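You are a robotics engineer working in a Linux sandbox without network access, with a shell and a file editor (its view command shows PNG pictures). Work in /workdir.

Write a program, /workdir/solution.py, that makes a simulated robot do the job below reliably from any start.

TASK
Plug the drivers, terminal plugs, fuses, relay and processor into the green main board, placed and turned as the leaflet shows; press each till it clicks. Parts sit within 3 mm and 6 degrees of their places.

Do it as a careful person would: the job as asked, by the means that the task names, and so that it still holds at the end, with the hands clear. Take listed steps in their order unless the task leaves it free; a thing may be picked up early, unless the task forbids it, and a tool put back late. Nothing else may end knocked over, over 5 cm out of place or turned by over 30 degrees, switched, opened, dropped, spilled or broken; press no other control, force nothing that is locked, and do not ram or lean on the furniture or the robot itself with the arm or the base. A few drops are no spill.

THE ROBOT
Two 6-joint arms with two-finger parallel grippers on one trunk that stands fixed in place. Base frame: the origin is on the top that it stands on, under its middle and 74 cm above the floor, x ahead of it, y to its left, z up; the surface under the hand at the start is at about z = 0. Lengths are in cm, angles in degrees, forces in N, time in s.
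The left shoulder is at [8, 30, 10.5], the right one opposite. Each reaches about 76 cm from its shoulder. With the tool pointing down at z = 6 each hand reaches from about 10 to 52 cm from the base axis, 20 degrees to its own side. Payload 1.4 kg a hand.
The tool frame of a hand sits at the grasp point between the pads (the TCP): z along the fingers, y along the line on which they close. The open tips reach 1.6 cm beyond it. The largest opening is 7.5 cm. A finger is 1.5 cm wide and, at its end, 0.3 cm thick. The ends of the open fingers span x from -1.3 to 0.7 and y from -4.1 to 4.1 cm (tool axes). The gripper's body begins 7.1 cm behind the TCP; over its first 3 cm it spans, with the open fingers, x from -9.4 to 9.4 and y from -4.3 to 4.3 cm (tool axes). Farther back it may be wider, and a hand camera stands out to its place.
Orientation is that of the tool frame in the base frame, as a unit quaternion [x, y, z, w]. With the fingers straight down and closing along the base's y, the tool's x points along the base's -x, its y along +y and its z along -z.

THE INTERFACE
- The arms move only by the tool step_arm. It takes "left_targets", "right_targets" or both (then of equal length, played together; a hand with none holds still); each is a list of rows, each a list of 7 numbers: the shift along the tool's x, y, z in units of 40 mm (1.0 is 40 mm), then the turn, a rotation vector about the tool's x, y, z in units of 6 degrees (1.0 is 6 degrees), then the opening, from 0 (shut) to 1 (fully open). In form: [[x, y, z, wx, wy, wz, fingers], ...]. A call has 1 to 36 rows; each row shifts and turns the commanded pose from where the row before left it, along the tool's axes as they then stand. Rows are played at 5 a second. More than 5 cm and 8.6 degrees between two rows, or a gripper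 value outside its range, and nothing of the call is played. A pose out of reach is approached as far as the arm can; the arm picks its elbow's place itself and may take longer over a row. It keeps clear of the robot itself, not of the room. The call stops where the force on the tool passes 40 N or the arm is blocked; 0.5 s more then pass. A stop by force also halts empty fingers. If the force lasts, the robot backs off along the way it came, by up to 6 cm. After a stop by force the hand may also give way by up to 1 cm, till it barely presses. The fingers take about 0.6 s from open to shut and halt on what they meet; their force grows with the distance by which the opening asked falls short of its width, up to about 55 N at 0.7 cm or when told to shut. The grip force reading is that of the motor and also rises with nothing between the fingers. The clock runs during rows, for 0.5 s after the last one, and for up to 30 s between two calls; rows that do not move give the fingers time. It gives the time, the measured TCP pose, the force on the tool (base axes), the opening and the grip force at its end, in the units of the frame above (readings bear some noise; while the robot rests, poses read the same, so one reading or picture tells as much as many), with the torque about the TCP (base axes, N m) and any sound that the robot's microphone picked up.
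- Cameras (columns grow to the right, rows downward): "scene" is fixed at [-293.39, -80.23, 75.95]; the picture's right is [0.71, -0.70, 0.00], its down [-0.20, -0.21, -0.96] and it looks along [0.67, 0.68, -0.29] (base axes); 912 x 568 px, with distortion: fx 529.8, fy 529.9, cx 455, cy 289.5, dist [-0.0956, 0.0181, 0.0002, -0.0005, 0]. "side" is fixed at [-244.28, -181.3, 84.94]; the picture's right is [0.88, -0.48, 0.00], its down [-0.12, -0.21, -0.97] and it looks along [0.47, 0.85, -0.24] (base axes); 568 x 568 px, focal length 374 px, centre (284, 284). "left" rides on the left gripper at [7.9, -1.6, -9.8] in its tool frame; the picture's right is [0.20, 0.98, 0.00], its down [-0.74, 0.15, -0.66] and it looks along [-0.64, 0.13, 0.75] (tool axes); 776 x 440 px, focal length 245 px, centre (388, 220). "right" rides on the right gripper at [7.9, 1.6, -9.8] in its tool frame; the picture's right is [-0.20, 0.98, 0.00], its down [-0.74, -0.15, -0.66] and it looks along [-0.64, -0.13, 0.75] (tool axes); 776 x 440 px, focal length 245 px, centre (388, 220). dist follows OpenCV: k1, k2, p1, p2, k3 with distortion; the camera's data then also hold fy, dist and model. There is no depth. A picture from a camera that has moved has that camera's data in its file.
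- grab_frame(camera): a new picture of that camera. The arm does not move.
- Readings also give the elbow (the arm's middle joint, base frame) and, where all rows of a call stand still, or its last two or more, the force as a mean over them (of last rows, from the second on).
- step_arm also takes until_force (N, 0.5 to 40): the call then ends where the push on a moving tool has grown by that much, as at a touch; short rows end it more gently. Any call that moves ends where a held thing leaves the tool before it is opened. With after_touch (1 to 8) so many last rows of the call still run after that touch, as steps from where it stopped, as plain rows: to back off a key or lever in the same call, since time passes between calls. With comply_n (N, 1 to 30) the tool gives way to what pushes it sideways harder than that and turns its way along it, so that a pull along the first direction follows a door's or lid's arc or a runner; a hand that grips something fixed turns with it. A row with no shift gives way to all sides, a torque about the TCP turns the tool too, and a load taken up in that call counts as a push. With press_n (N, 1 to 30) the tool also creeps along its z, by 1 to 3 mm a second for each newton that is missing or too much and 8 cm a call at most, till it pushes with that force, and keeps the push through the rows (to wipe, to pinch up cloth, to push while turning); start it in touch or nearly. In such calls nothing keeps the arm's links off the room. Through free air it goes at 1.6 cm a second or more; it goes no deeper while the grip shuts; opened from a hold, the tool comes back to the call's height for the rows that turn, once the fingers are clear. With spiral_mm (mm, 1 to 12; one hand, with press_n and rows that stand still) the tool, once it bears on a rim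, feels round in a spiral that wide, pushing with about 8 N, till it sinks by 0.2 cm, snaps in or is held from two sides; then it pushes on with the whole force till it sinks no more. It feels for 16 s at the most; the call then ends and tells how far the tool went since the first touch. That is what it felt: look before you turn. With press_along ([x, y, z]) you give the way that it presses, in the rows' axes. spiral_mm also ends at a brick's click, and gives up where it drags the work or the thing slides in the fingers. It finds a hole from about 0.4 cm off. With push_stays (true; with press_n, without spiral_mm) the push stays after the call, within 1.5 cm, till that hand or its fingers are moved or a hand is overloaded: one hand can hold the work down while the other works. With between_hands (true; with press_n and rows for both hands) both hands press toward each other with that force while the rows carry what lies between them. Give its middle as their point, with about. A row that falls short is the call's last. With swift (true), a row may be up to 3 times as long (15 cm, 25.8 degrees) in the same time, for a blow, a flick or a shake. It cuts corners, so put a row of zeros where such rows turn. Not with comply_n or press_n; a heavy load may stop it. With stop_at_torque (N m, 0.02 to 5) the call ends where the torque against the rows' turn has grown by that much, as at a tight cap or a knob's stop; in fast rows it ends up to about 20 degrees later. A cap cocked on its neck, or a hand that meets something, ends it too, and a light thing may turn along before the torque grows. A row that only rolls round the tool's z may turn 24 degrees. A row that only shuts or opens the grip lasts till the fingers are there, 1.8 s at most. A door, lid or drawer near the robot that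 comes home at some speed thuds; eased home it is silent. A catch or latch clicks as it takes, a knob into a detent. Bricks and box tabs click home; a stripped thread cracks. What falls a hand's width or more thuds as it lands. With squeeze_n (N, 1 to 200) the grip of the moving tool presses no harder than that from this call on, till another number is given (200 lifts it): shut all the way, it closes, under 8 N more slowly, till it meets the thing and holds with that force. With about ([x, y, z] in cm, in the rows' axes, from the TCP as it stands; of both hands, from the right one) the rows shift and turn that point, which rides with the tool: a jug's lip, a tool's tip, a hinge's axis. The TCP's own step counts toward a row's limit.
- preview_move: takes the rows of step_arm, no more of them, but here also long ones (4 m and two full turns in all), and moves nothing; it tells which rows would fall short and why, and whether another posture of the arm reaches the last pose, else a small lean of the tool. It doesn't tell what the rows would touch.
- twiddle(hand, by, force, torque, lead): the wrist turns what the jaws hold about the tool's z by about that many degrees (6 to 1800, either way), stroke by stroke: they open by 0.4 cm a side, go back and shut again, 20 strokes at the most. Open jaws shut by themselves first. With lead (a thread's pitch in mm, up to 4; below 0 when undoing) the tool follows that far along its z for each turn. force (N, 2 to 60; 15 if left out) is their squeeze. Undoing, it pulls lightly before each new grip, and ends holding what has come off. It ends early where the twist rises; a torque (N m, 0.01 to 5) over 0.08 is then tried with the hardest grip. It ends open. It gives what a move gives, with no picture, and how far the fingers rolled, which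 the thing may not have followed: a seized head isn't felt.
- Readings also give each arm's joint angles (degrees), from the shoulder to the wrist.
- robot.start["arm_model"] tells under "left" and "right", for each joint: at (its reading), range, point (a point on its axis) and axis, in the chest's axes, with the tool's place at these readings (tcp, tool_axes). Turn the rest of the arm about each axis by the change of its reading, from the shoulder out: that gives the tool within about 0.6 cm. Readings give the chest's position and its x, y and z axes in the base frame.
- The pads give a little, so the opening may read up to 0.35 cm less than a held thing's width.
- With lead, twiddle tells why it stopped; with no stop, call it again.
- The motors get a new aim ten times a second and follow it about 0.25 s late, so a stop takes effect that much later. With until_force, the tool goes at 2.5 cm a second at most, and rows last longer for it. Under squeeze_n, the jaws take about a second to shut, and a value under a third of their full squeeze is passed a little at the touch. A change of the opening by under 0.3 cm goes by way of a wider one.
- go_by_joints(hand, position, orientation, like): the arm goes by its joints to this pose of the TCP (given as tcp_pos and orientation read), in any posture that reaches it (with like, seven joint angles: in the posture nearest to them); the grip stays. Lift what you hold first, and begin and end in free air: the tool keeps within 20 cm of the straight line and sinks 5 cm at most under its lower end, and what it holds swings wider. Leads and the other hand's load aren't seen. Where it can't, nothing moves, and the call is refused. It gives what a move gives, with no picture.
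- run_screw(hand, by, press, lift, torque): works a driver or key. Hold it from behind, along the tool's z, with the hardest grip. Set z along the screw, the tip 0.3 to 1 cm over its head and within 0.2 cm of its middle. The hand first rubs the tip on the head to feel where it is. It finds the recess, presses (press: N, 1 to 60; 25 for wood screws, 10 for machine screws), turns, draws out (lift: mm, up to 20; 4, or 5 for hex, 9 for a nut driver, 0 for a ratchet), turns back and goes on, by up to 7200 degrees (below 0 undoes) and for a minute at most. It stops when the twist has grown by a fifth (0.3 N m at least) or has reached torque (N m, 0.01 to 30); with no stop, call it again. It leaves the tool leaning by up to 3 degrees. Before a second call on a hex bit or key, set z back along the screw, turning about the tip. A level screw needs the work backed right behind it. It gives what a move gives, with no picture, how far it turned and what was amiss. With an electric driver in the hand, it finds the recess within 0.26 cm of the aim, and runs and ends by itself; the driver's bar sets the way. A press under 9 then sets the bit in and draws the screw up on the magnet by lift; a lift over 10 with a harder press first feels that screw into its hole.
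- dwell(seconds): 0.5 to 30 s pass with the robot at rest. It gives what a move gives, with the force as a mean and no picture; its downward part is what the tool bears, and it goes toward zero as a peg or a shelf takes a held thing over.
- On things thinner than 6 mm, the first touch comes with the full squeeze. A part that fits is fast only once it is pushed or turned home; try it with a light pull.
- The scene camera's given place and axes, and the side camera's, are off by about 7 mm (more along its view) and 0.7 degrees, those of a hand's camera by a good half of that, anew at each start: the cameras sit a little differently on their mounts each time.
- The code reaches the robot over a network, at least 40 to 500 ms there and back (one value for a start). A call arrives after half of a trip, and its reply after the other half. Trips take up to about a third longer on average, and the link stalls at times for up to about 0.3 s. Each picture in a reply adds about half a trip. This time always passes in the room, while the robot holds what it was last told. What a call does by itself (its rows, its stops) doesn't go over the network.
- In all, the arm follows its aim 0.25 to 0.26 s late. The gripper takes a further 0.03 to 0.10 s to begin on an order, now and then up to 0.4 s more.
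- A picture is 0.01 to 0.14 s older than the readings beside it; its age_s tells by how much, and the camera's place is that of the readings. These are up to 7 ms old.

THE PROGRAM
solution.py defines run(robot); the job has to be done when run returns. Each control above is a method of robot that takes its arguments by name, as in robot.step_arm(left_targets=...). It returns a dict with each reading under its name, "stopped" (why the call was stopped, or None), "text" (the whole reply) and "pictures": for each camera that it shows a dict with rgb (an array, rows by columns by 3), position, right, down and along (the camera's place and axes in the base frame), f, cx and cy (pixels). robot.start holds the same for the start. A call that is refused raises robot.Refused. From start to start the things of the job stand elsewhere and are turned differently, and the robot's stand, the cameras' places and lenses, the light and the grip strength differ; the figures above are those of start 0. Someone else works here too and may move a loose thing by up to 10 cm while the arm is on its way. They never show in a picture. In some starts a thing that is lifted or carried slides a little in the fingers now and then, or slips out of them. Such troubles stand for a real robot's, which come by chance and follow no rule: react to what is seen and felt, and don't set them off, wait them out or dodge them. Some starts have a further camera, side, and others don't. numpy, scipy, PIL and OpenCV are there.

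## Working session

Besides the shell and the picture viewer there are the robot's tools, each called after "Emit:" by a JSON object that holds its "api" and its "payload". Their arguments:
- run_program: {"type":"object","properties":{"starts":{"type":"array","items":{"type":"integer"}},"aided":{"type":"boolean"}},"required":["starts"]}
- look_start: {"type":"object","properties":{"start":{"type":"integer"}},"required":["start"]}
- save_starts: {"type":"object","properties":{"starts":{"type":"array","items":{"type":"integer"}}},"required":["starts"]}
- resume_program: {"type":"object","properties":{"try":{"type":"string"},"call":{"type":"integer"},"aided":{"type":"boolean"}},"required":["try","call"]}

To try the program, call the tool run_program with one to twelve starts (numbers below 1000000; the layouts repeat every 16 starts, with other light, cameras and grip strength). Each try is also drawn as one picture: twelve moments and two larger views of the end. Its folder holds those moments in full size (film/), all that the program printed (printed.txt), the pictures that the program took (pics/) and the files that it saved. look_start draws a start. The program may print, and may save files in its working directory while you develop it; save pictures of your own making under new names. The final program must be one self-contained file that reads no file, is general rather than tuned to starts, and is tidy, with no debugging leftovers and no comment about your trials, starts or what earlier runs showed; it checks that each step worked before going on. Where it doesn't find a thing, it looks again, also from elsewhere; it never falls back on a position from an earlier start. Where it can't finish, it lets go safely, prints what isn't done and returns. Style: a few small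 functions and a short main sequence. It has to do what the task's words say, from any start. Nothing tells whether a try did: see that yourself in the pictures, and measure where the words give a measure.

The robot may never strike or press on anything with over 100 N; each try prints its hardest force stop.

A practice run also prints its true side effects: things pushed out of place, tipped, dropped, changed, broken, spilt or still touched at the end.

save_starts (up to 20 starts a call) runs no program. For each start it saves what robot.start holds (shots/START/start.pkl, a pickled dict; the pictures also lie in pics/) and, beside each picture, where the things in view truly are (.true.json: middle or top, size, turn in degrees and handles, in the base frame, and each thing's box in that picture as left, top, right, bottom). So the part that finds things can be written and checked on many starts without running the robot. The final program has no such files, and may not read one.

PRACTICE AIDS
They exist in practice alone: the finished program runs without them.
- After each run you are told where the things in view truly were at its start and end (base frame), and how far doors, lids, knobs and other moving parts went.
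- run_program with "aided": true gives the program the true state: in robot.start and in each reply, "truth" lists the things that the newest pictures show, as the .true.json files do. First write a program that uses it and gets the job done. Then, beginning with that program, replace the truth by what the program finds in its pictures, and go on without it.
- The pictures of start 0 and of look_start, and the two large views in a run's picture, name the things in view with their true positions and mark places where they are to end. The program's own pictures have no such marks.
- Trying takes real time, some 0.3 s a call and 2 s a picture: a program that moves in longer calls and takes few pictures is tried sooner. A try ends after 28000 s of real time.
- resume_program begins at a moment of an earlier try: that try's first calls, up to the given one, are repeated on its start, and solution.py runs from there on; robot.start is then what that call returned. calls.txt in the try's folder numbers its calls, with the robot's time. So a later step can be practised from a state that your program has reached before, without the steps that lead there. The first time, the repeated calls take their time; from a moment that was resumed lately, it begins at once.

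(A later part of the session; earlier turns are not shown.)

```bash
cd /workdir && cat src/s1_geom.py src/s2_models.py src/s3_arm.py
```

```text
"""Plugs the sixteen parts of the axis drive unit into its main board.

The hand cameras find every thing by comparing pictures with box models. The main board also serves to
calibrate the arm. Each part is gripped, laid down anew if it lies badly, lined up over its socket by sight,
pressed home and checked. Lengths are in cm, angles in degrees, poses are 4 x 4 matrices in the base frame.
"""
from collections import Counter
from copy import copy
from dataclasses import dataclass, replace
from functools import cache
from itertools import product

import cv2
import numpy as np
from numpy.lib.stride_tricks import sliding_window_view
from scipy.ndimage import maximum_filter
from scipy.optimize import least_squares
from scipy.spatial import ConvexHull
from scipy.spatial.transform import Rotation


class Setback(Exception):
    """A step did not work out; the part has to be looked at afresh."""


# ---------------------------------------------------------------- poses

def shift(x=0., y=0., z=0.):
    offset = np.stack(np.broadcast_arrays(x, y, z), -1)
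    pose = np.tile(np.eye(4), offset.shape[:-1] + (1, 1))
    pose[..., :3, 3] = offset
    return pose


def spin(axis, angle):
    i, j = {'x': (1, 2), 'y': (2, 0), 'z': (0, 1)}[axis]
    cos, sin = np.cos(np.radians(angle)), np.sin(np.radians(angle))
    pose = shift(0 * cos)
    pose[..., i, i], pose[..., i, j], pose[..., j, i], pose[..., j, j] = cos, -sin, sin, cos
    return pose


def from_vector(vector):
    """The pose of a shift and a rotation vector."""
    pose = shift(*vector[:3])
    pose[:3, :3] = Rotation.from_rotvec(vector[3:], degrees=True).as_matrix()
    return pose


def inverse(pose):
    return np.linalg.inv(pose)


def carry(pose, points):
    return np.asarray(points) @ np.swapaxes(pose[..., :3, :3], -1, -2) + pose[..., None, :3, 3]


def gap(a, b):
    """Shift and rotation vector, along the outer axes, that lead from pose a to pose b."""
    return np.r_[b[:3, 3] - a[:3, 3], Rotation.from_matrix(b[:3, :3] @ a[:3, :3].T).as_rotvec(degrees=True)]


def nudge(pose, vector):
    """The opposite of gap."""
    return shift(*pose[:3, 3]) @ from_vector(vector) @ shift(*-pose[:3, 3]) @ pose


def angle_between(a, b):
    return np.degrees(np.arccos(np.clip(((a[..., :3, :3] * b[..., :3, :3]).sum((-1, -2)) - 1) / 2, -1, 1)))


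def distance(a, b):
    return np.linalg.norm(a[..., :3, 3] - b[..., :3, 3], axis=-1)


def heading(vector):
    return np.degrees(np.arctan2(vector[..., 1], vector[..., 0]))


def unit(vector):
    return vector / np.linalg.norm(vector, axis=-1, keepdims=True)


def levelled(pose):
    return shift(*pose[:2, 3]) @ spin('z', heading(pose[:3, 0]))


def upended(up):
    """A turn that brings this direction onto the z axis."""
    return spin('y', -np.degrees(np.arccos(np.clip(up[..., 2], -1, 1)))) @ spin('z', -heading(up))


def around(point, radius):
    """The point, and others near it on its level."""
    return point + np.stack(combinations(*[np.linspace(-radius, radius, 3)] * 2, [0]), -1)


def combinations(*ranges):
    return [grid.ravel() for grid in np.meshgrid(*ranges, indexing='ij')]


DOWN = spin('y', 180)
CHANCE = np.random.default_rng(0)


# ---------------------------------------------------------------- the things, as sets of boxes

# The ranges of hue, saturation and brightness in which each paint shows, with the table's grey as white.
PAINTS = dict(red=(-12, 10, .42, 1, .2, 2), orange=(16, 32, .45, 1, .45, 3), yellow=(41, 64, .4, 1, .5, 3),
              green=(100, 138, .35, 1, .15, 2), blue=(212, 236, .42, 1, .2, 2), purple=(248, 280, .2, .7, .15, 1),
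              black=(-180, 540, 0, .4, 0, .42), slate=(-180, 540, 0, .4, 0, .55), plate=(-180, 540, 0, .2, .1, .8),
              metal=(-180, 540, 0, .2, .4, 2), white=(-180, 540, 0, .2, .45, 2), gold=(25, 55, .35, .9, .1, 1.2),
              wood=(25, 55, .3, .8, .15, .9), pcb=(120, 160, .25, .8, .15, .75), teal=(180, 212, .18, .55, .35, 1.3),
              table=(-180, 540, 0, .1, .5, 1.3), paper=(-180, 540, 0, .2, 1.15, 3))
PAINT = {name: number for number, name in enumerate(PAINTS)}


def box(paint, x, y, width, depth, bottom, top):
    return [[x - width / 2, y - depth / 2, bottom, x + width / 2, y + depth / 2, top, PAINT[paint]]]


def rim(paint, x, y, width, depth, bottom, top, wall=.23):
    return sum((box(paint, x + side * (width - wall) / 2, y, wall, depth, bottom, top)
                + box(paint, x, y + side * (depth - wall) / 2, width, wall, bottom, top) for side in (-1, 1)), [])


def corners(boxes):
    return np.where(list(product((0, 1), repeat=3)), boxes[:, None, 3:6], boxes[:, None, :3])


# A part's origin is the end of its tongue. Its first box is the body, by which it is gripped.
def plug():
    boxes = box('green', 0, 0, 2.17, 1.34, .8, 2.58) + box('green', 0, 0, 1.74, .5, 0, .8)
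    for x in np.linspace(-.762, .762, 4):
        boxes += box('black', x, .16, .29, .49, 2.58, 2.59) + box('metal', x, -.67, .24, .24, 1.69, 1.93)
    return boxes


def driver(paint):
    boxes = box(paint, 0, 0, 2.17, 2.52, .95, 1.2) + box('gold', 0, 0, .6, 2.6, 0, .8)
    boxes += box(paint, 0, 0, 2.35, 3.6, .8, .95)
    for x in np.linspace(-1.008, 1.008, 7):
        boxes += box(paint, x, 0, .15, 2.52, 1.2, 2.45)
    for x, y in product((-.7, 0, .7), (-1.51, 1.51)):
        boxes += box('black', x, y, .3, .18, .95, 1)
    return boxes


def fuse(paint):
    return box(paint, 0, 0, 2.85, .76, .8, 2.88) + box('metal', 0, 0, 2.38, .1, 0, .8)


def relay():
    return (box('black', 0, 0, 2.72, 2.72, .8, 3.22) + box('black', 0, 0, 1.78, 1, 0, .8)
            + box('white', 0, .27, 1.62, .37, 3.22, 3.23) + box('white', 0, -.28, 2.14, .37, 3.22, 3.23))


def processor():
    boxes = box('metal', 0, 0, 4.56, 2.8, 1, 2.04) + box('gold', 0, 0, 3.8, .6, 0, .8)
    boxes += box('purple', 0, 0, 5.2, 3.4, .8, 1) + box('white', 0, .63, 3.45, .38, 2.04, 2.05)
    for row in range(4):
        boxes += box('red', 0, -.28 - .21 * row, .7 - .2 * row, .21, 2.04, 2.05)
    return boxes


# What goes where on the main board, in the order of the leaflet. Every part is turned like the board.
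SOCKETS = [*(('plug', x, 5.8) for x in np.linspace(-11, 11, 6)),
           *(('red driver', x, .4) for x in (-11, -6.6, 2.2)), *(('blue driver', x, .4) for x in (-2.2, 6.6, 11)),
           ('yellow fuse', -10.8, -4.8), ('orange fuse', -5.4, -4.8), ('relay', .8, -4.8), ('processor', 8.8, -4.8)]
SEAT, TONGUE = 1.9, .8


def main_board():
    boxes = box('plate', 0, 0, 30, 18, 0, .6) + box('pcb', 0, 0, 28, 15, 1.64, 1.8)
    sizes = dict(plug=(2.38, 1.18), driver=(1.12, 3.12), fuse=(2.9, .7), relay=(2.3, 1.5), processor=(4.32, 1.1))
    patches = dict(driver=(2.94, 4.24), fuse=(3.84, 1.85))
    for kind, x, y in SOCKETS:
        paint, _, family = kind.rpartition(' ')
        boxes += rim('green' if kind == 'plug' else 'black', x, y, *sizes[family], 1.8, 2.68)
        if paint:
            boxes += box(paint, x, y, *patches[family], 1.8, 1.81)
    return boxes


def tray(holders):
    boxes = box('wood', 0, 0, 15, 25, 0, .99) + box('teal', 0, 0, 15, 25, .99, 1)
    for (y, x), size in zip(product((8.3, 2.8, -2.7, -8.3), (-3.8, 3.8)), holders):
        boxes += rim('slate', x, y, *size, 1, 1.9)
    return boxes


def leaflet():
    return sum((box('slate', 0, y, 42, .5, 0, min(2 * y + 19.5, 27)) for y in np.arange(-9.5, 12, .5)),
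               box('slate', 0, 24, 200, 24, 0, 60))


MODELS = {name: np.array(boxes) for name, boxes in {
    'plug': plug(), 'red driver': driver('red'), 'blue driver': driver('blue'), 'yellow fuse': fuse('yellow'),
    'orange fuse': fuse('orange'), 'relay': relay(), 'processor': processor(), 'main board': main_board(),
    'tray A': tray([(1.2, 3.2)] * 6 + [(3, .8)] * 2), 'tray B': tray([(2.5, 1.3)] * 6 + [(4.4, 1.2), (2.4, 1.6)]),
    'leaflet': leaflet(), 'idle arm': box('slate', 14, 0, 44, 16, 0, 45),
    'shoulder': box('slate', 0, 0, 9, 9, -10.5, 4), 'upper arm': box('slate', 0, 0, 8, 10, -4, 31),
    'trunk': box('slate', 0, 0, 8, 8, 0, 16) + box('slate', 0, 0, 11, 11, 0, 1) + box('slate', 5, 30, 11, 22, 0, 1) + box('slate', 5, -30, 11, 22, 0, 1),
}.items()}


@dataclass(eq=False)
class Thing:
    """Share and cover tell how well its pattern and its colours matched the pictures."""
    kind: str
    pose: np.ndarray
    share: float = 0.
    cover: float = 0.
    slips: np.ndarray = 0.
    boxes: np.ndarray = None

    def __post_init__(self):
        self.boxes = MODELS[self.kind] if self.boxes is None else self.boxes

    @property
    def size(self):
        return self.boxes[:, 3:6].max(0) - self.boxes[:, :3].min(0)

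    @property
    def middle(self):
        return carry(self.pose, [(0, 0, self.size[2] / 2)])[0]

    @property
    def corners(self):
        return carry(self.pose, corners(self.boxes))


def body_middle(kind):
    return np.array([0, 0, (TONGUE + MODELS[kind][:, 5].max()) / 2])


def merit(thing):
    """How believable a match is; parts seldom lie on their heads."""
    return thing.share + thing.cover - .25 * (thing.pose[2, 2] < -.5)


# ---------------------------------------------------------------- the arm

JOINT_LOW = np.array([-140, -80, 22, -86, 5, -116])
JOINT_HIGH = np.array([140, 112, 165, 86, 175, 116])
UPPER_ARM, FOREARM, WRIST = 26.4, np.array([24.5, 6.]), 7.4
FLANGE = DOWN @ shift(4.4, 0, 16.62)
FULL_OPENING = 7.5
# Cross sections of a finger from its tip back: z, least x, greatest x, thickness.
FINGER = np.array([(1.6, -.55, .55, .25), (.5, -1.4, .6, .55), (-.7, -2.3, .65, .9), (-2, -3.4, .7, 1.4),
                   (-3.3, -4.6, .8, 1.9), (-5.1, -6.8, .85, 2.45), (-6.9, -9.5, .9, 2.45)])
# What the readings miss: joint offsets, joint sag per cm of lever, the camera's mount, the arm's foot.
USUAL_ERRORS = np.r_[[0] * 6, 0, .01, .003, .04, .05, 0, [0] * 6, 0, 0, -.1, 0, -1, 0]
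ERROR_SPREAD = np.r_[.1, .7, .7, 2.5, 2.5, 2.5, 0, .007, .01, .02, .02, .02, [.4] * 3, [.35] * 3, 0, 0, .2, .4, .5, 0]


def finger_points(width):
    """Corners of both fingers in the tool frame, by finger and cross section."""
    return np.array([[[(x, side * (width / 2 + y), z) for x in (x0, x1) for y in (0, thick)]
                      for z, x0, x1, thick in FINGER] for side in (-1, 1)])


class Arm:
    """One arm: its kinematics as read and as calibrated, and its moves."""

    def __init__(self, robot, name):
        self.robot, self.name, self.reply = robot, name, robot.start
        self.side = 1 if name == 'left' else -1
        self.foot = np.array([6., 30. * self.side, 10.5])
        self.aim, self.adrift, self.opening = self.reading(), True, FULL_OPENING
        self.given_mount = inverse(self.aim) @ camera_pose(robot.start['pictures'][name])
        self.errors, self.held, self.clicks, self.mishaps = USUAL_ERRORS, None, 0, []

    def reading(self):
        pose = shift(*self.reply[self.name + '_tcp_pos'])
        pose[:3, :3] = Rotation.from_quat(self.reply[self.name + '_orientation']).as_matrix()
        return pose

    def width(self):
        return self.reply[self.name + '_grip_width']

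    def push(self):
        return self.reply[self.name + '_ft_force'][2]

    def joints(self):
        return self.solve(self.reading())

    def mount(self):
        return self.given_mount @ from_vector(self.errors[12:18])

    def links(self, q):
        """The frames of the six links as read; the last is the tool."""
        a, b, c, d, e, f = np.moveaxis(q, -1, 0)
        frames = [shift(*self.foot) @ spin('z', -self.side * a)]
        for step in (shift(2) @ spin('y', b), shift(z=UPPER_ARM) @ spin('y', c - 90),
                     shift(FOREARM[0], 0, FOREARM[1]) @ spin('y', d - 90),
                     shift(z=-WRIST) @ spin('x', self.side * (e - 90)), spin('z', self.side * f) @ FLANGE):
            frames.append(frames[-1] @ step)
        return frames

    def solve(self, pose):
        """The joint angles at which the tool reads this pose; beyond reach the elbow comes out straight."""
        wrist = shift(*-self.foot) @ pose @ inverse(FLANGE)
        turn = heading(wrist[..., :3, 3])
        m = spin('z', -turn) @ wrist
        pitch, lean = np.arctan2(m[..., 0, 2], m[..., 2, 2]), np.arcsin(np.clip(-m[..., 1, 2], -1, 1))
        x, z = m[..., 0, 3] - 2 + WRIST * np.sin(pitch), m[..., 2, 3] + WRIST * np.cos(pitch)
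        fore = np.hypot(*FOREARM)
        bend = np.arccos(np.clip((x * x + z * z - UPPER_ARM ** 2 - fore ** 2) / (2 * UPPER_ARM * fore), -1, 1))
        shoulder = np.degrees(np.arctan2(x, z) - np.arctan2(fore * np.sin(bend), UPPER_ARM + fore * np.cos(bend)))
        elbow = np.degrees(bend) + heading(FOREARM)
        return np.stack([-self.side * turn, shoulder, elbow, np.degrees(pitch) - shoulder - elbow + 180,
                         90 + self.side * np.degrees(lean), self.side * heading(m[..., 1, 1::-1])], -1)

    def deflection(self, q):
        """By how much the joints truly stand off their readings."""
        frames = self.links(q)
        hand = carry(frames[5], [(-4.4, 0, -9)])[..., 0, :]
        levers = [np.cross(hand - frame[..., :3, 3], frame[..., :3, axis])[..., 2]
                  for frame, axis in zip(frames, (2, 1, 1, 1, 0, 2))]
        return self.errors[:6] + self.errors[6:12] * np.stack(levers, -1) * [0, 1, 1, 1, self.side, self.side]

    def tool(self, q=None):
        """Where the tool truly is at these joint readings, or now."""
        q = self.joints() if q is None else q
        return self.stance() @ self.links(q + self.deflection(q))[5]

    def stance(self):
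        return shift(*self.foot) @ from_vector(self.errors[18:]) @ shift(*-self.foot)

    def posture(self, pose):
        """The joint readings at which the tool truly has this pose."""
        q = self.solve(inverse(self.stance()) @ pose)
        return q - self.deflection(q)

    def leeway(self, pose):
        """Degrees left to the nearest joint stop at this pose; below 0 it is out of reach."""
        q = self.posture(pose)
        return np.minimum(q - JOINT_LOW, JOINT_HIGH - q).min(-1) - 10 * np.maximum(distance(self.tool(q), pose) - .2, 0)

    def outline(self, tool, width):
        """Points on the fingertips, and points on the rest of the hand and on the wrist."""
        fingers = finger_points(0)
        fingers = np.concatenate([fingers, (fingers[:, 1:] + fingers[:, :-1]) / 2], 1)
        fingers = np.concatenate([fingers, (fingers[:, :, :2] + fingers[:, :, 2:]) / 2], 2).reshape(-1, 3)
        tips = fingers[:, 2] > -1.5
        fingers = fingers + np.multiply.outer(width / 2, np.repeat([(0, -1, 0), (0, 1, 0)], len(fingers) // 2, 0))
        camera = carry(self.mount(), list(product((-1.4, 0, 1.4), (-1, 0, 1), (-2.2, 0))))
        housing = [*product(np.linspace(-9.6, 1, 6), (-4.5, 4.5), (-6.3, -9.2)), *product([1], (-2.2, 0, 2.2), [-6.3]),
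                   *product([-9.5], np.linspace(-4.5, 4.5, 5), [-5.2]), *product((-7, -1.8), (-2.6, 2.6), (-13, -17, -21))]
        return carry(tool, fingers[..., tips, :]), np.concatenate([
            carry(tool, fingers[..., ~tips, :]), carry(tool, [*camera, *housing]),
            carry(self.links(self.solve(tool))[3], list(product((-3, 4, 10), (-3, 3), (-10, 0))))], -2)

    def elbow_room(self, q, width):
        """By how much the hand, as read, could come nearer to the arm's own foot and upper arm."""
        frames = self.links(q)
        points = self.outline(frames[5], width)[1]
        by_arm, by_foot = carry(inverse(frames[1]), points), points - self.foot
        return np.minimum(np.linalg.norm(by_arm - np.clip(by_arm * [0, 0, 1], [0, 0, 6], UPPER_ARM), axis=-1),
                          np.linalg.norm(by_foot - np.minimum(by_foot * [0, 0, 1], 4), axis=-1)).min(-1) - 6

    def play(self, poses):
        """Commands a row for each pose (as read)."""
        for first in range(0, len(poses), 36):
            rows = []
            for pose in poses[first:first + 36]:
                step = gap(np.eye(4), inverse(self.aim) @ pose) / [4, 4, 4, 6, 6, 6]
                rows.append([*step.tolist(), float(self.opening / FULL_OPENING)])
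                self.aim = pose
            self.reply = self.robot.step_arm(**{self.name + '_targets': rows})
            self.clicks += 'snap' in self.reply['text'] or 'click' in self.reply['text']
            if self.reply['stopped'] or 'out of reach' in self.reply['text']:
                self.aim, self.adrift = self.reading(), True
                raise Setback(self.reply['stopped'] or 'the arm fell short')

    def anchor(self):
        """After a call that was cut short, makes the commanded pose known again."""
        if self.adrift:
            self.reply = self.robot.go_by_joints(hand=self.name, position=self.aim[:3, 3].tolist(),
                                                 orientation=Rotation.from_matrix(self.aim[:3, :3]).as_quat().tolist())
            self.adrift = False

    def spaced(self, postures, stride):
        """Poses (as read) along straight joint moves through the postures, a row apart."""
        line = np.vstack([np.linspace(a, b, 30) for a, b in zip(postures, postures[1:])])
        poses = self.links(line)[5]
        rows = np.maximum(distance(poses[1:], poses[:-1]) / stride, angle_between(poses[1:], poses[:-1]) / 8)
        rows = np.r_[0, np.cumsum(np.maximum(rows, np.abs(np.diff(line, axis=0)).max(1) / 14))]
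        marks = np.linspace(0, rows[-1], int(rows[-1]) + 2)[1:]
        return list(self.links(np.stack([np.interp(marks, rows, joint) for joint in line.T], 1))[5])

    def follow(self, *legs, stride=4.):
        """Moves through runs of postures, without cutting the corners between the runs."""
        starts = [self.solve(self.aim)] + [leg[-1] for leg in legs]
        self.play([pose for start, leg in zip(starts, legs) for pose in self.spaced([start, *leg], stride)])

    def slide(self, pose, stride=1.5):
        """A short straight move to a true pose."""
        start = self.tool(self.solve(self.aim))
        self.follow([self.posture(nudge(start, gap(start, pose) * share)) for share in (.3, .7, 1)], stride=stride)

    def settle(self, pose, within):
        """Brings the tool exactly to a true pose nearby; a fading quiver frees the joints from their friction."""
        target = pose
        for _ in range(3):
            quiver = np.outer([0, .5, -.45, .4, -.35, .25, 0], [1, 1, -1, 1, 1, 1])
            self.play(self.links(self.posture(target) + quiver)[5])
            if distance(self.tool(), pose) < within:
                return
            target = nudge(target, .8 * np.clip(gap(self.tool(), pose), -.8, .8))

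    def grip(self, opening):
        self.opening = min(opening, FULL_OPENING)
        self.play([self.aim])
```

```bash
cd /workdir && cat src/s4_vision.py
```

```text
# ---------------------------------------------------------------- pictures

FOCAL, CENTRE, FRAME = 244.6, np.array([387.5, 219.5]), (0, 0, 776, 440)


def camera_pose(picture):
    pose = shift(*picture['position'])
    pose[:3, :3] = Rotation.from_matrix(np.transpose([picture[axis] for axis in ('right', 'down', 'along')])).as_matrix()
    return pose


def project(points):
    return points[..., :2] / np.maximum(points[..., 2:], .3) * FOCAL + CENTRE


def sample(image, pixels):
    """The image's values at these places, and zero outside it."""
    u, v = np.moveaxis(np.rint(pixels).astype(int), -1, 0)
    inside = (u >= 0) & (v >= 0) & (u < image.shape[1]) & (v < image.shape[0])
    return (image[v * inside, u * inside].T * inside.T).T


def blur(image, sigma):
    return cv2.GaussianBlur(image, (0, 0), sigma)


def grow(image, radius):
    return cv2.dilate(image, cv2.getStructuringElement(cv2.MORPH_ELLIPSE, (2 * radius + 1, 2 * radius + 1)))


def open_view(mount, width, margin):
    """One where the hand's camera looks past the hand, else zero."""
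    hidden = np.zeros(FRAME[:1:-1], np.uint8)
    pieces = [finger[i:i + 2].reshape(-1, 3) for finger in finger_points(width) for i in range(len(FINGER) - 1)]
    for piece in (*pieces, list(product((-9.6, 1.1), (-4.7, 4.7), (-7, -12)))):
        cv2.fillConvexPoly(hidden, cv2.convexHull(np.int32(project(carry(inverse(mount), piece)).round())), 1)
    return 1 - grow(hidden, margin)


@cache
def palette(white):
    """For each paint and each colour code, how well the colour suits the paint, from zero to one."""
    colours = np.float32(np.stack(combinations(*[np.arange(1.5, 256, 4)] * 3), -1) / white)
    hue, saturation, brightness = cv2.cvtColor(colours[None], cv2.COLOR_RGB2HSV)[0].T

    def within(values, low, high, soft):
        return np.clip(1 + np.minimum(values - low, high - values) / soft, 0, 1)

    return np.array([within((hue + 35) % 360 - 35, h0, h1, 9) * within(saturation, s0, s1, .13)
                     * within(brightness, v0, v1, .05 + .25 * brightness) for h0, h1, s0, s1, v0, v1 in PAINTS.values()])


class Shot:
    """A picture of a hand's camera."""

    def __init__(self, arm, picture, white=None):
        self.arm, self.rgb, self.width = arm, picture['rgb'], arm.width()
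        self.joints = arm.solve(camera_pose(picture) @ inverse(arm.given_mount))
        self.place()
        self.white = white or table_grey([self])

    def place(self):
        """Works out the camera's pose by the arm's present calibration."""
        self.camera = self.arm.tool(self.joints) @ self.arm.mount()
        self.open = open_view(self.arm.mount(), self.width, 14 if self.arm.errors is USUAL_ERRORS else 4)
        limbs = [Thing(*limb) for limb in zip(('shoulder', 'upper arm'), self.arm.links(self.joints))]
        self.open[render(limbs, self.camera)[1] >= 0] = 0

    def facing(self, point):
        """The picture as if the camera had been turned toward the point."""
        turn, lens = upended(unit(carry(inverse(self.camera), [point])[0])), np.c_[np.eye(3, 2) * FOCAL, [*CENTRE, 1]]
        shot = copy(self)
        shot.camera = self.camera @ inverse(turn)
        shot.rgb, shot.open = (cv2.warpPerspective(image, lens @ turn[:3, :3] @ inverse(lens), FRAME[2:]) for image in (self.rgb, self.open))
        return shot

    def pixels(self, points):
        return project(carry(inverse(self.camera), points))

    def codes(self, window=FRAME):
        return np.int32(crop(self.rgb, window) >> 2) @ np.int32([4096, 64, 1])

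    def likeness(self, paint):
        return palette(self.white)[PAINT[paint]][self.codes()]

    def window(self, thing, margin):
        pixels = self.pixels(thing.corners).reshape(-1, 2)
        size = np.array(FRAME[2:])
        return (*np.int32(np.clip(pixels.min(0) - margin, 0, size - 8)), *np.int32(np.clip(pixels.max(0) + margin, 8, size)))


def table_grey(shots):
    """The commonest pale colour straight below the camera."""
    spread = np.stack(combinations(np.arange(-20, 20), np.arange(-20, 20), [0]), -1)
    colours = np.float32(np.vstack([sample(shot.rgb * shot.open[..., None], shot.pixels(spread + shot.camera[:3, 3] * [1, 1, 0]))
                                    for shot in shots]))
    pale = colours[(np.ptp(colours, axis=1) < .3 * colours.mean(1)) & (colours.mean(1) > 60)]
    return tuple(np.median(pale, 0)) if len(pale) > 20 else (150., 150., 150.)


def sharpness(camera, view, points):
    """How well a camera shows each of these points on the table; zero where it does not."""
    local = carry(inverse(camera), points)
    return sample(view, project(local)) * (40 * camera[..., 2, 3, None] / (local ** 2).sum(-1)) ** 2


def sharpest(shots, points, count):
    """The shots that show these points best."""
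    ranked = sorted(((np.sqrt(sharpness(shot.camera, shot.open, points)).mean(), shot) for shot in shots), key=lambda pair: -pair[0])
    return [shot for value, shot in ranked[:count] if value > .3 * ranked[0][0]]


def crop(image, window):
    return image[window[1]:window[3], window[0]:window[2]]


# ---------------------------------------------------------------- comparing pictures with the boxes

def render(things, camera, window=FRAME, fine=1):
    """For each pixel, or each of fine x fine parts of it: the depth, and the face (3 x paint + axis, or -1)."""
    u, v = (np.float32((np.arange(window[i] * fine, window[i + 2] * fine) + .5) / fine - .5 - CENTRE[i]) / FOCAL
            for i in (0, 1))
    depth, face = np.full((len(v), len(u)), np.inf, np.float32), np.full((len(v), len(u)), -1, np.int16)
    for thing in things:
        pose = inverse(camera) @ thing.pose
        axes, eye = np.float32(pose[:3, :3, None, None]), inverse(pose)[:3, 3]
        slope = 1 / (axes[0] * u + (axes[1] * v[:, None] + axes[2]) + 1e-12)
        pixels = np.maximum((project(carry(pose, corners(thing.boxes))) - window[:2] + .5) * fine, 0).astype(int)
        for block, (u0, v0), (u1, v1) in zip(thing.boxes, pixels.min(1), pixels.max(1) + 1):
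            area = np.s_[..., v0:v1, u0:u1]
            low, high = (np.float32(side - eye)[:, None, None] * slope[area] for side in (block[:3], block[3:6]))
            entry = np.minimum(low, high)
            near = entry.max(0)
            hit = (near <= np.maximum(low, high).min(0)) & (near < depth[area]) & (near > 0)
            np.copyto(depth[area], near, where=hit)
            np.copyto(face[area], np.where(entry[2] == near, np.int16(2), entry[1] == near) + np.int16(3 * block[6]), where=hit)
    return depth, face


def smooth(image, weight, sigma):
    return blur(image * weight[..., None], sigma) / (blur(weight, sigma)[..., None] + 1e-6)


def imitate(seen, usable, face, fine):
    """Paints the faces in the colours that they have in the picture, before what surrounds them there."""
    def shrink(image):
        return cv2.resize(image, usable.shape[::-1], interpolation=cv2.INTER_AREA)

    cover = shrink(np.float32(face >= 0))
    ground = (1 - cover)[..., None] * smooth(seen, (1 - grow(np.ceil(cover), 2)) * usable, 2.5)
    faces = face[fine // 2::fine, fine // 2::fine]
    inside = (faces >= 0) & (usable > 0)
    colours = np.zeros((3 * len(PAINTS) + 1, 3), np.float32)
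    counts = np.bincount(faces[inside], minlength=len(colours))[:, None]
    for _ in range(3):
        rest = (seen - blur(shrink(colours[face]) + ground, .75))[inside]
        colours += np.stack([np.bincount(faces[inside], channel, len(colours)) for channel in rest.T], 1) / (counts + 1)
    return blur(shrink(colours[face]) + ground, .75)


def accounted(shot, faces, window=FRAME, slack=4):
    """For each pixel, how well these faces and the table account for its colour."""
    paints, codes = np.where(faces < 0, PAINT['table'], faces // 3), shot.codes(window)
    return np.max([palette(shot.white)[paint][codes] * grow(np.uint8(paints == paint), slack) for paint in np.unique(paints)], 0, initial=slack / 16)


def compare(shot, thing, others, sigma, fine):
    """The normal equations for the nudge that makes the thing's edges meet those in the picture, the share of
    the pattern there that the thing explains, and the area of colour that it alone accounts for."""
    window = shot.window(thing, 8)
    seen = crop(shot.rgb, window) / np.float32(shot.white)
    depth, face = render([thing], shot.camera, window, fine)
    depth, paints = -grow(-depth[fine // 2::fine, fine // 2::fine], 3), face[fine // 2::fine, fine // 2::fine] // 3
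    behind, backdrop = render(others, shot.camera, window)
    hidden = -grow(-behind, 2) < depth - .7
    usable = np.float32(crop(shot.open, window) * ~(hidden & (depth < 1e3)))
    weight = usable * (depth < 1e3)
    drawn, seen = (smooth(image, weight, sigma) - smooth(image, weight, 3 * sigma + 2)
                   for image in (imitate(seen, usable, face, fine), seen))
    contrast = grow((drawn ** 2).sum(2), 2)
    edges = (weight > 0) & (contrast > .001)
    if edges.sum() < 30:
        return np.zeros((6, 7)), 0., 0.
    ray = np.c_[(np.argwhere(edges)[:, ::-1] + window[:2] - CENTRE) / FOCAL, np.ones(edges.sum())]
    across, down = (cv2.Sobel(drawn, -1, *order, scale=FOCAL / 8)[edges] for order in ((1, 0), (0, 1)))
    slope = np.stack([across, down, -across * ray[:, :1] - down * ray[:, 1:2]], 2) / depth[edges][:, None, None]
    slope = -slope @ shot.camera[:3, :3].T
    lever = carry(shot.camera, ray * depth[edges][:, None]) - thing.pose[:3, 3]
    rest = (seen - drawn)[edges]
    rows = np.concatenate([slope, np.radians(np.cross(lever[:, None], slope)), rest[..., None]], 2)
    misfit = (rest ** 2).sum(1)
    rows = (rows / np.sqrt(1 + misfit / (3 * np.median(misfit) + contrast[edges] / 4))[:, None, None]).reshape(-1, 7)
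    gain = (accounted(shot, 3 * paints, window, 1) - accounted(shot, backdrop, window)) * usable
    area = gain[paints >= 0] @ depth[paints >= 0] ** 3 / FOCAL ** 2 / distance(shot.camera, thing.pose)
    return rows[:, :6].T @ rows, 1 - misfit.sum() / (seen[edges] ** 2).sum(), area


def fit(shots, thing, blurs, others=(), fine=2, stiffness=(.01, .01, .01, 1e-4, 1e-4, 1e-4)):
    """Moves a thing till it matches the pictures, each of which may show it slightly shifted."""
    start, slips = thing.pose, np.zeros((len(shots), 6)) + thing.slips
    tie = np.eye(6) * (15 if len(shots) > 1 else 1e7)
    for sigma in blurs:
        equations, shares, areas = map(np.array, zip(*(
            compare(shot, replace(thing, pose=nudge(thing.pose, slip)), others, sigma, fine) for shot, slip in zip(shots, slips))))
        equations[..., 6:] += equations[..., :6] @ slips[..., None]
        give = np.linalg.solve(equations[..., :6] + tie, equations)
        total = (tie @ give).sum(0)
        step = np.linalg.solve(total[:, :6] + np.diag(stiffness), total[:, 6] + stiffness * gap(thing.pose, start))
        slips = give @ np.r_[-step, 1]
        thing = Thing(thing.kind, nudge(thing.pose, step), shares.mean(), areas.mean() / thing.size.prod() ** (2 / 3), slips, thing.boxes)
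    return thing


# ---------------------------------------------------------------- finding the large things

CHART = np.stack(np.meshgrid(np.arange(-20, 100, .5), np.arange(-100, 100, .5), [0.], indexing='ij'), -1)[:, :, 0]


def locate(shots, marks, step=4, shun=None):
    """The level pose at which the marks (paint, point, weight) best lie on their paints, and how well they do."""
    charts = {}
    for paint in {paint for paint, _, _ in marks}:
        images = [(shot.likeness(paint) - .4) * shot.open for shot in shots]
        for z in {point[2] for name, point, _ in marks if name == paint}:
            pixels = [shot.pixels(CHART + [0, 0, z]) for shot in shots]
            charts[paint, z] = blur(sum(map(sample, images, pixels)) / np.float32(
                .5 + sum(sample(shot.open, at) for shot, at in zip(shots, pixels))), 1)
    best = (-np.inf, None)
    for yaw in range(0, 360, step):
        score = sum(weight * np.roll(charts[paint, point[2]], np.int32(np.rint(-2 * carry(spin('z', yaw), [point])[0, :2])), (0, 1))
                    for paint, point, weight in marks) / sum(abs(weight) for _, _, weight in marks)
        if shun is not None:
            score[np.linalg.norm(CHART - shun[:3, 3], axis=-1) < 15] = -1
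        if score.max() > best[0]:
            best = score.max(), shift(*CHART.reshape(-1, 3)[score.argmax()]) @ spin('z', yaw)
    return best[::-1]


BOARD_MARKS = [*((kind.split()[0], (x + dx, y + dy, 1.8), 2) for kind, x, y in SOCKETS if 'driver' in kind
                 for dx, dy in product((-1, 1), (-1.3, 1.3))),
               *((kind.split()[0], (x, y + dy, 1.8), 2) for kind, x, y in SOCKETS if 'fuse' in kind for dy in (-.6, .6)),
               *(('pcb', (x, y, 1.8), 1) for x in np.linspace(-13.2, 13.2, 7) for y in (-6.7, .4, 4.3, 6.7)),
               *(('pcb', (x, y, 1.8), -1) for x, y in [*product((-11, -4, 4, 11), (-8.5, 8.5)), *product((-15, 15), (-5, 0, 5))])]
BOARD_POINTS = np.array([point for _, point, _ in BOARD_MARKS])
TRAY_MARKS = [*(('teal', (x, y, 1), 1) for x in (-6.7, 0, 6.7) for y in (-11.7, -5.5, 0, 5.5, 11.7)),
              *(('teal', (x, y, 1), -1) for x, y in [*product((-8.3, 8.3), (-11, -4, 4, 11)), *product((-6, 0, 6), (-13.3, 13.3))])]
# Dark pictures, pale pictures and bare paper on the leaflet, by the way up its leaning sheet.
LEAFLET_PRINT = {25.3: 'o  ....   .....  ....  o', 21.3: 'o  ##### . ooo . oooo  o', 17.5: 'o  ..... ...     ....  o',
                 13.0: 'o  ooooo . ooooooooooo o', 9.0: 'o    ..........        o', 5.0: 'o ooooo . #####  ##### o'}
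LEAFLET_MARKS = [(paint, (2 * column - 23, .454 * up - 9.5, .891 * up), weight)
                 for up, row in LEAFLET_PRINT.items() for column, sign in enumerate(row)
                 for paint, weight in {'#': [('slate', 4)], 'o': [('paper', -1), ('slate', -.5)],
                                       '.': [('paper', 1), ('slate', -1)], ' ': []}[sign]]


# ---------------------------------------------------------------- finding the parts

def hints(shots, things, kind):
    """A chart of where the colour of this kind shows in a small patch that nothing known accounts for."""
    paint = dict(plug='green', relay='black', processor='purple').get(kind, kind.split()[0])
    points, sums = CHART + [0, 0, 1.4], np.zeros(CHART.shape)
    for shot in shots:
        usual = accounted(shot, render(things, shot.camera)[1])
        layers = np.dstack([np.maximum(shot.likeness(paint) - usual, 0), 1 - usual, np.ones_like(usual)])
        sums += sample(blur(layers, 2), shot.pixels(points)) * np.sqrt(sharpness(shot.camera, shot.open, points))[..., None]
    own, strange = np.moveaxis(sums[..., :2] / (sums[..., 2:] + .3), 2, 0)
    return (blur(own, 2.5) - blur(own, 7)) * (1 - blur(strange, 8)) * (4 if kind == 'processor' else 1)


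@cache
def rests(kind):
    """The directions of a part that point up when it rests on a level surface."""
    hull = ConvexHull(corners(MODELS[kind][np.ptp(corners(MODELS[kind]), axis=1).prod(1) > .1]).reshape(-1, 3))
    ups = unit(np.unique(-hull.equations[:, :3].round(3) + 0, axis=0))
    rocked = spin('z', np.arange(0, 360, 45)[:, None, None]) @ upended(ups)
    heights = -carry(spin('x', np.array([[0], [13]])) @ rocked, hull.points - body_middle(kind))[..., 2].min(-1)
    return ups[(heights[:, 1] > heights[:, 0]).all(0)]


def sketches(kind, poses, rays):
    """The face (or -1) that each ray meets, for a part in each of many poses before the camera."""
    back = np.float32(inverse(poses))
    eye, slope = back[:, :3, 3].T[..., None], 1 / (np.moveaxis(back[:, :3, :3], 1, 0) @ np.float32(rays.T) + 1e-9)
    depth, faces = np.full(slope.shape[1:], np.inf, np.float32), np.full(slope.shape[1:], -1, np.int8)
    for block in np.float32(MODELS[kind]):
        low, high = (block[:3, None, None] - eye) * slope, (block[3:6, None, None] - eye) * slope
        entry = np.minimum(low, high)
        near = entry.max(0)
        hit = (near <= np.maximum(low, high).min(0)) & (near < depth)
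        np.copyto(depth, near, where=hit)
        np.copyto(faces, np.where(entry[2] == near, np.int8(2), entry[1] == near) + np.int8(3 * block[6]), where=hit)
    return faces


def resemblance(shot, things, kind, point, turns, places):
    """How well a part's colours and edges suit a picture that faces the point, for each turn and place."""
    cell = np.linalg.norm(Thing(kind, None).size) / 26 / np.linalg.norm(point - shot.camera[:3, 3])
    rays = np.stack(np.meshgrid(*[np.arange(-29, 30) * cell] * 2, [1], indexing='ij'), -1)[:, :, 0]
    faces = sketches(kind, inverse(shot.camera) @ shift(*point) @ turns, rays[15:-15, 15:-15].reshape(-1, 3)).reshape(-1, 29, 29)
    colours, codes, usual, visible = (sample(image, project(rays)) for image in (
        np.log(blur(shot.rgb, .8) + 25.), shot.codes(), accounted(shot, render(things, shot.camera)[1]), shot.open))
    layers = [(faces // 3 == paint, palette(shot.white)[paint][codes] - usual) for paint in np.unique(np.int8(MODELS[kind][:, 6]))]
    for step in ((0, 1), (1, 0), (1, 1), (1, -1)):
        contrast = np.minimum(np.abs(colours - np.roll(colours, step, (0, 1))).max(2) / .25, 1)
        layers.append((faces != np.roll(faces, step, (1, 2)), .4 * (contrast - .4)))
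    exact = sum(np.float32(sketch.reshape(-1, 841)) @ sliding_window_view(np.float32(image * visible), (29, 29)).reshape(-1, 841).T
                for sketch, image in layers).reshape(-1, 31, 31)
    u, v = np.int32(np.clip((shot.pixels(places) - CENTRE) / FOCAL / cell + 15.5, 0, 30)).T
    return (exact + 2 * maximum_filter(exact, (1, 3, 3)) + 2 * maximum_filter(exact, (1, 5, 5)))[:, u, v]


def guesses(shots, things, kind, point, count):
    """The few poses near a point, among all turns, in which a part best resembles the pictures."""
    steps = np.arange(60)
    ups = np.vstack([rests(kind), (spin('z', 137.5 * steps) @ spin('y', np.degrees(np.arccos(1 - (steps + .5) / 30))))[:, :3, 2]])
    turns = (spin('z', np.arange(0, 360, 15)[:, None]) @ upended(ups) @ shift(*-Thing(kind, np.eye(4)).middle)).reshape(-1, 4, 4)
    places = point + np.stack(combinations(*[np.arange(-1.8, 1.9, .2)] * 2, np.arange(-1.2, 1.5, .2)), -1)
    score = sum(resemblance(shot, things, kind, point, turns, places) for shot in shots)
    best, where = score.max(1), score.argmax(1)
    for _ in range(count):
        turn = best.argmax()
        yield Thing(kind, shift(*places[where[turn]]) @ turns[turn])
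        best[np.min([angle_between(turns, turns[turn] @ spin('z', half)) for half in (0, 180)], 0) < 25] = -np.inf


def recognise(shots, things, kind, point):
    """The part of this kind that best matches the pictures near a point."""
    shots = [shot.facing(point) for shot in shots]
    rough = sorted((fit(shots, guess, (4, 3, 2, 2, 1.5, 1), things) for guess in guesses(shots, things, kind, point, 6)), key=merit)
    return max((fit(shots, replace(part, pose=part.pose @ spin('z', turn)), (2, 1.5, 1, 1, .7, .7), things)
                for part in rough[-2:] for turn in range(0, 360, 90 if kind == 'relay' else 180)), key=merit)
```

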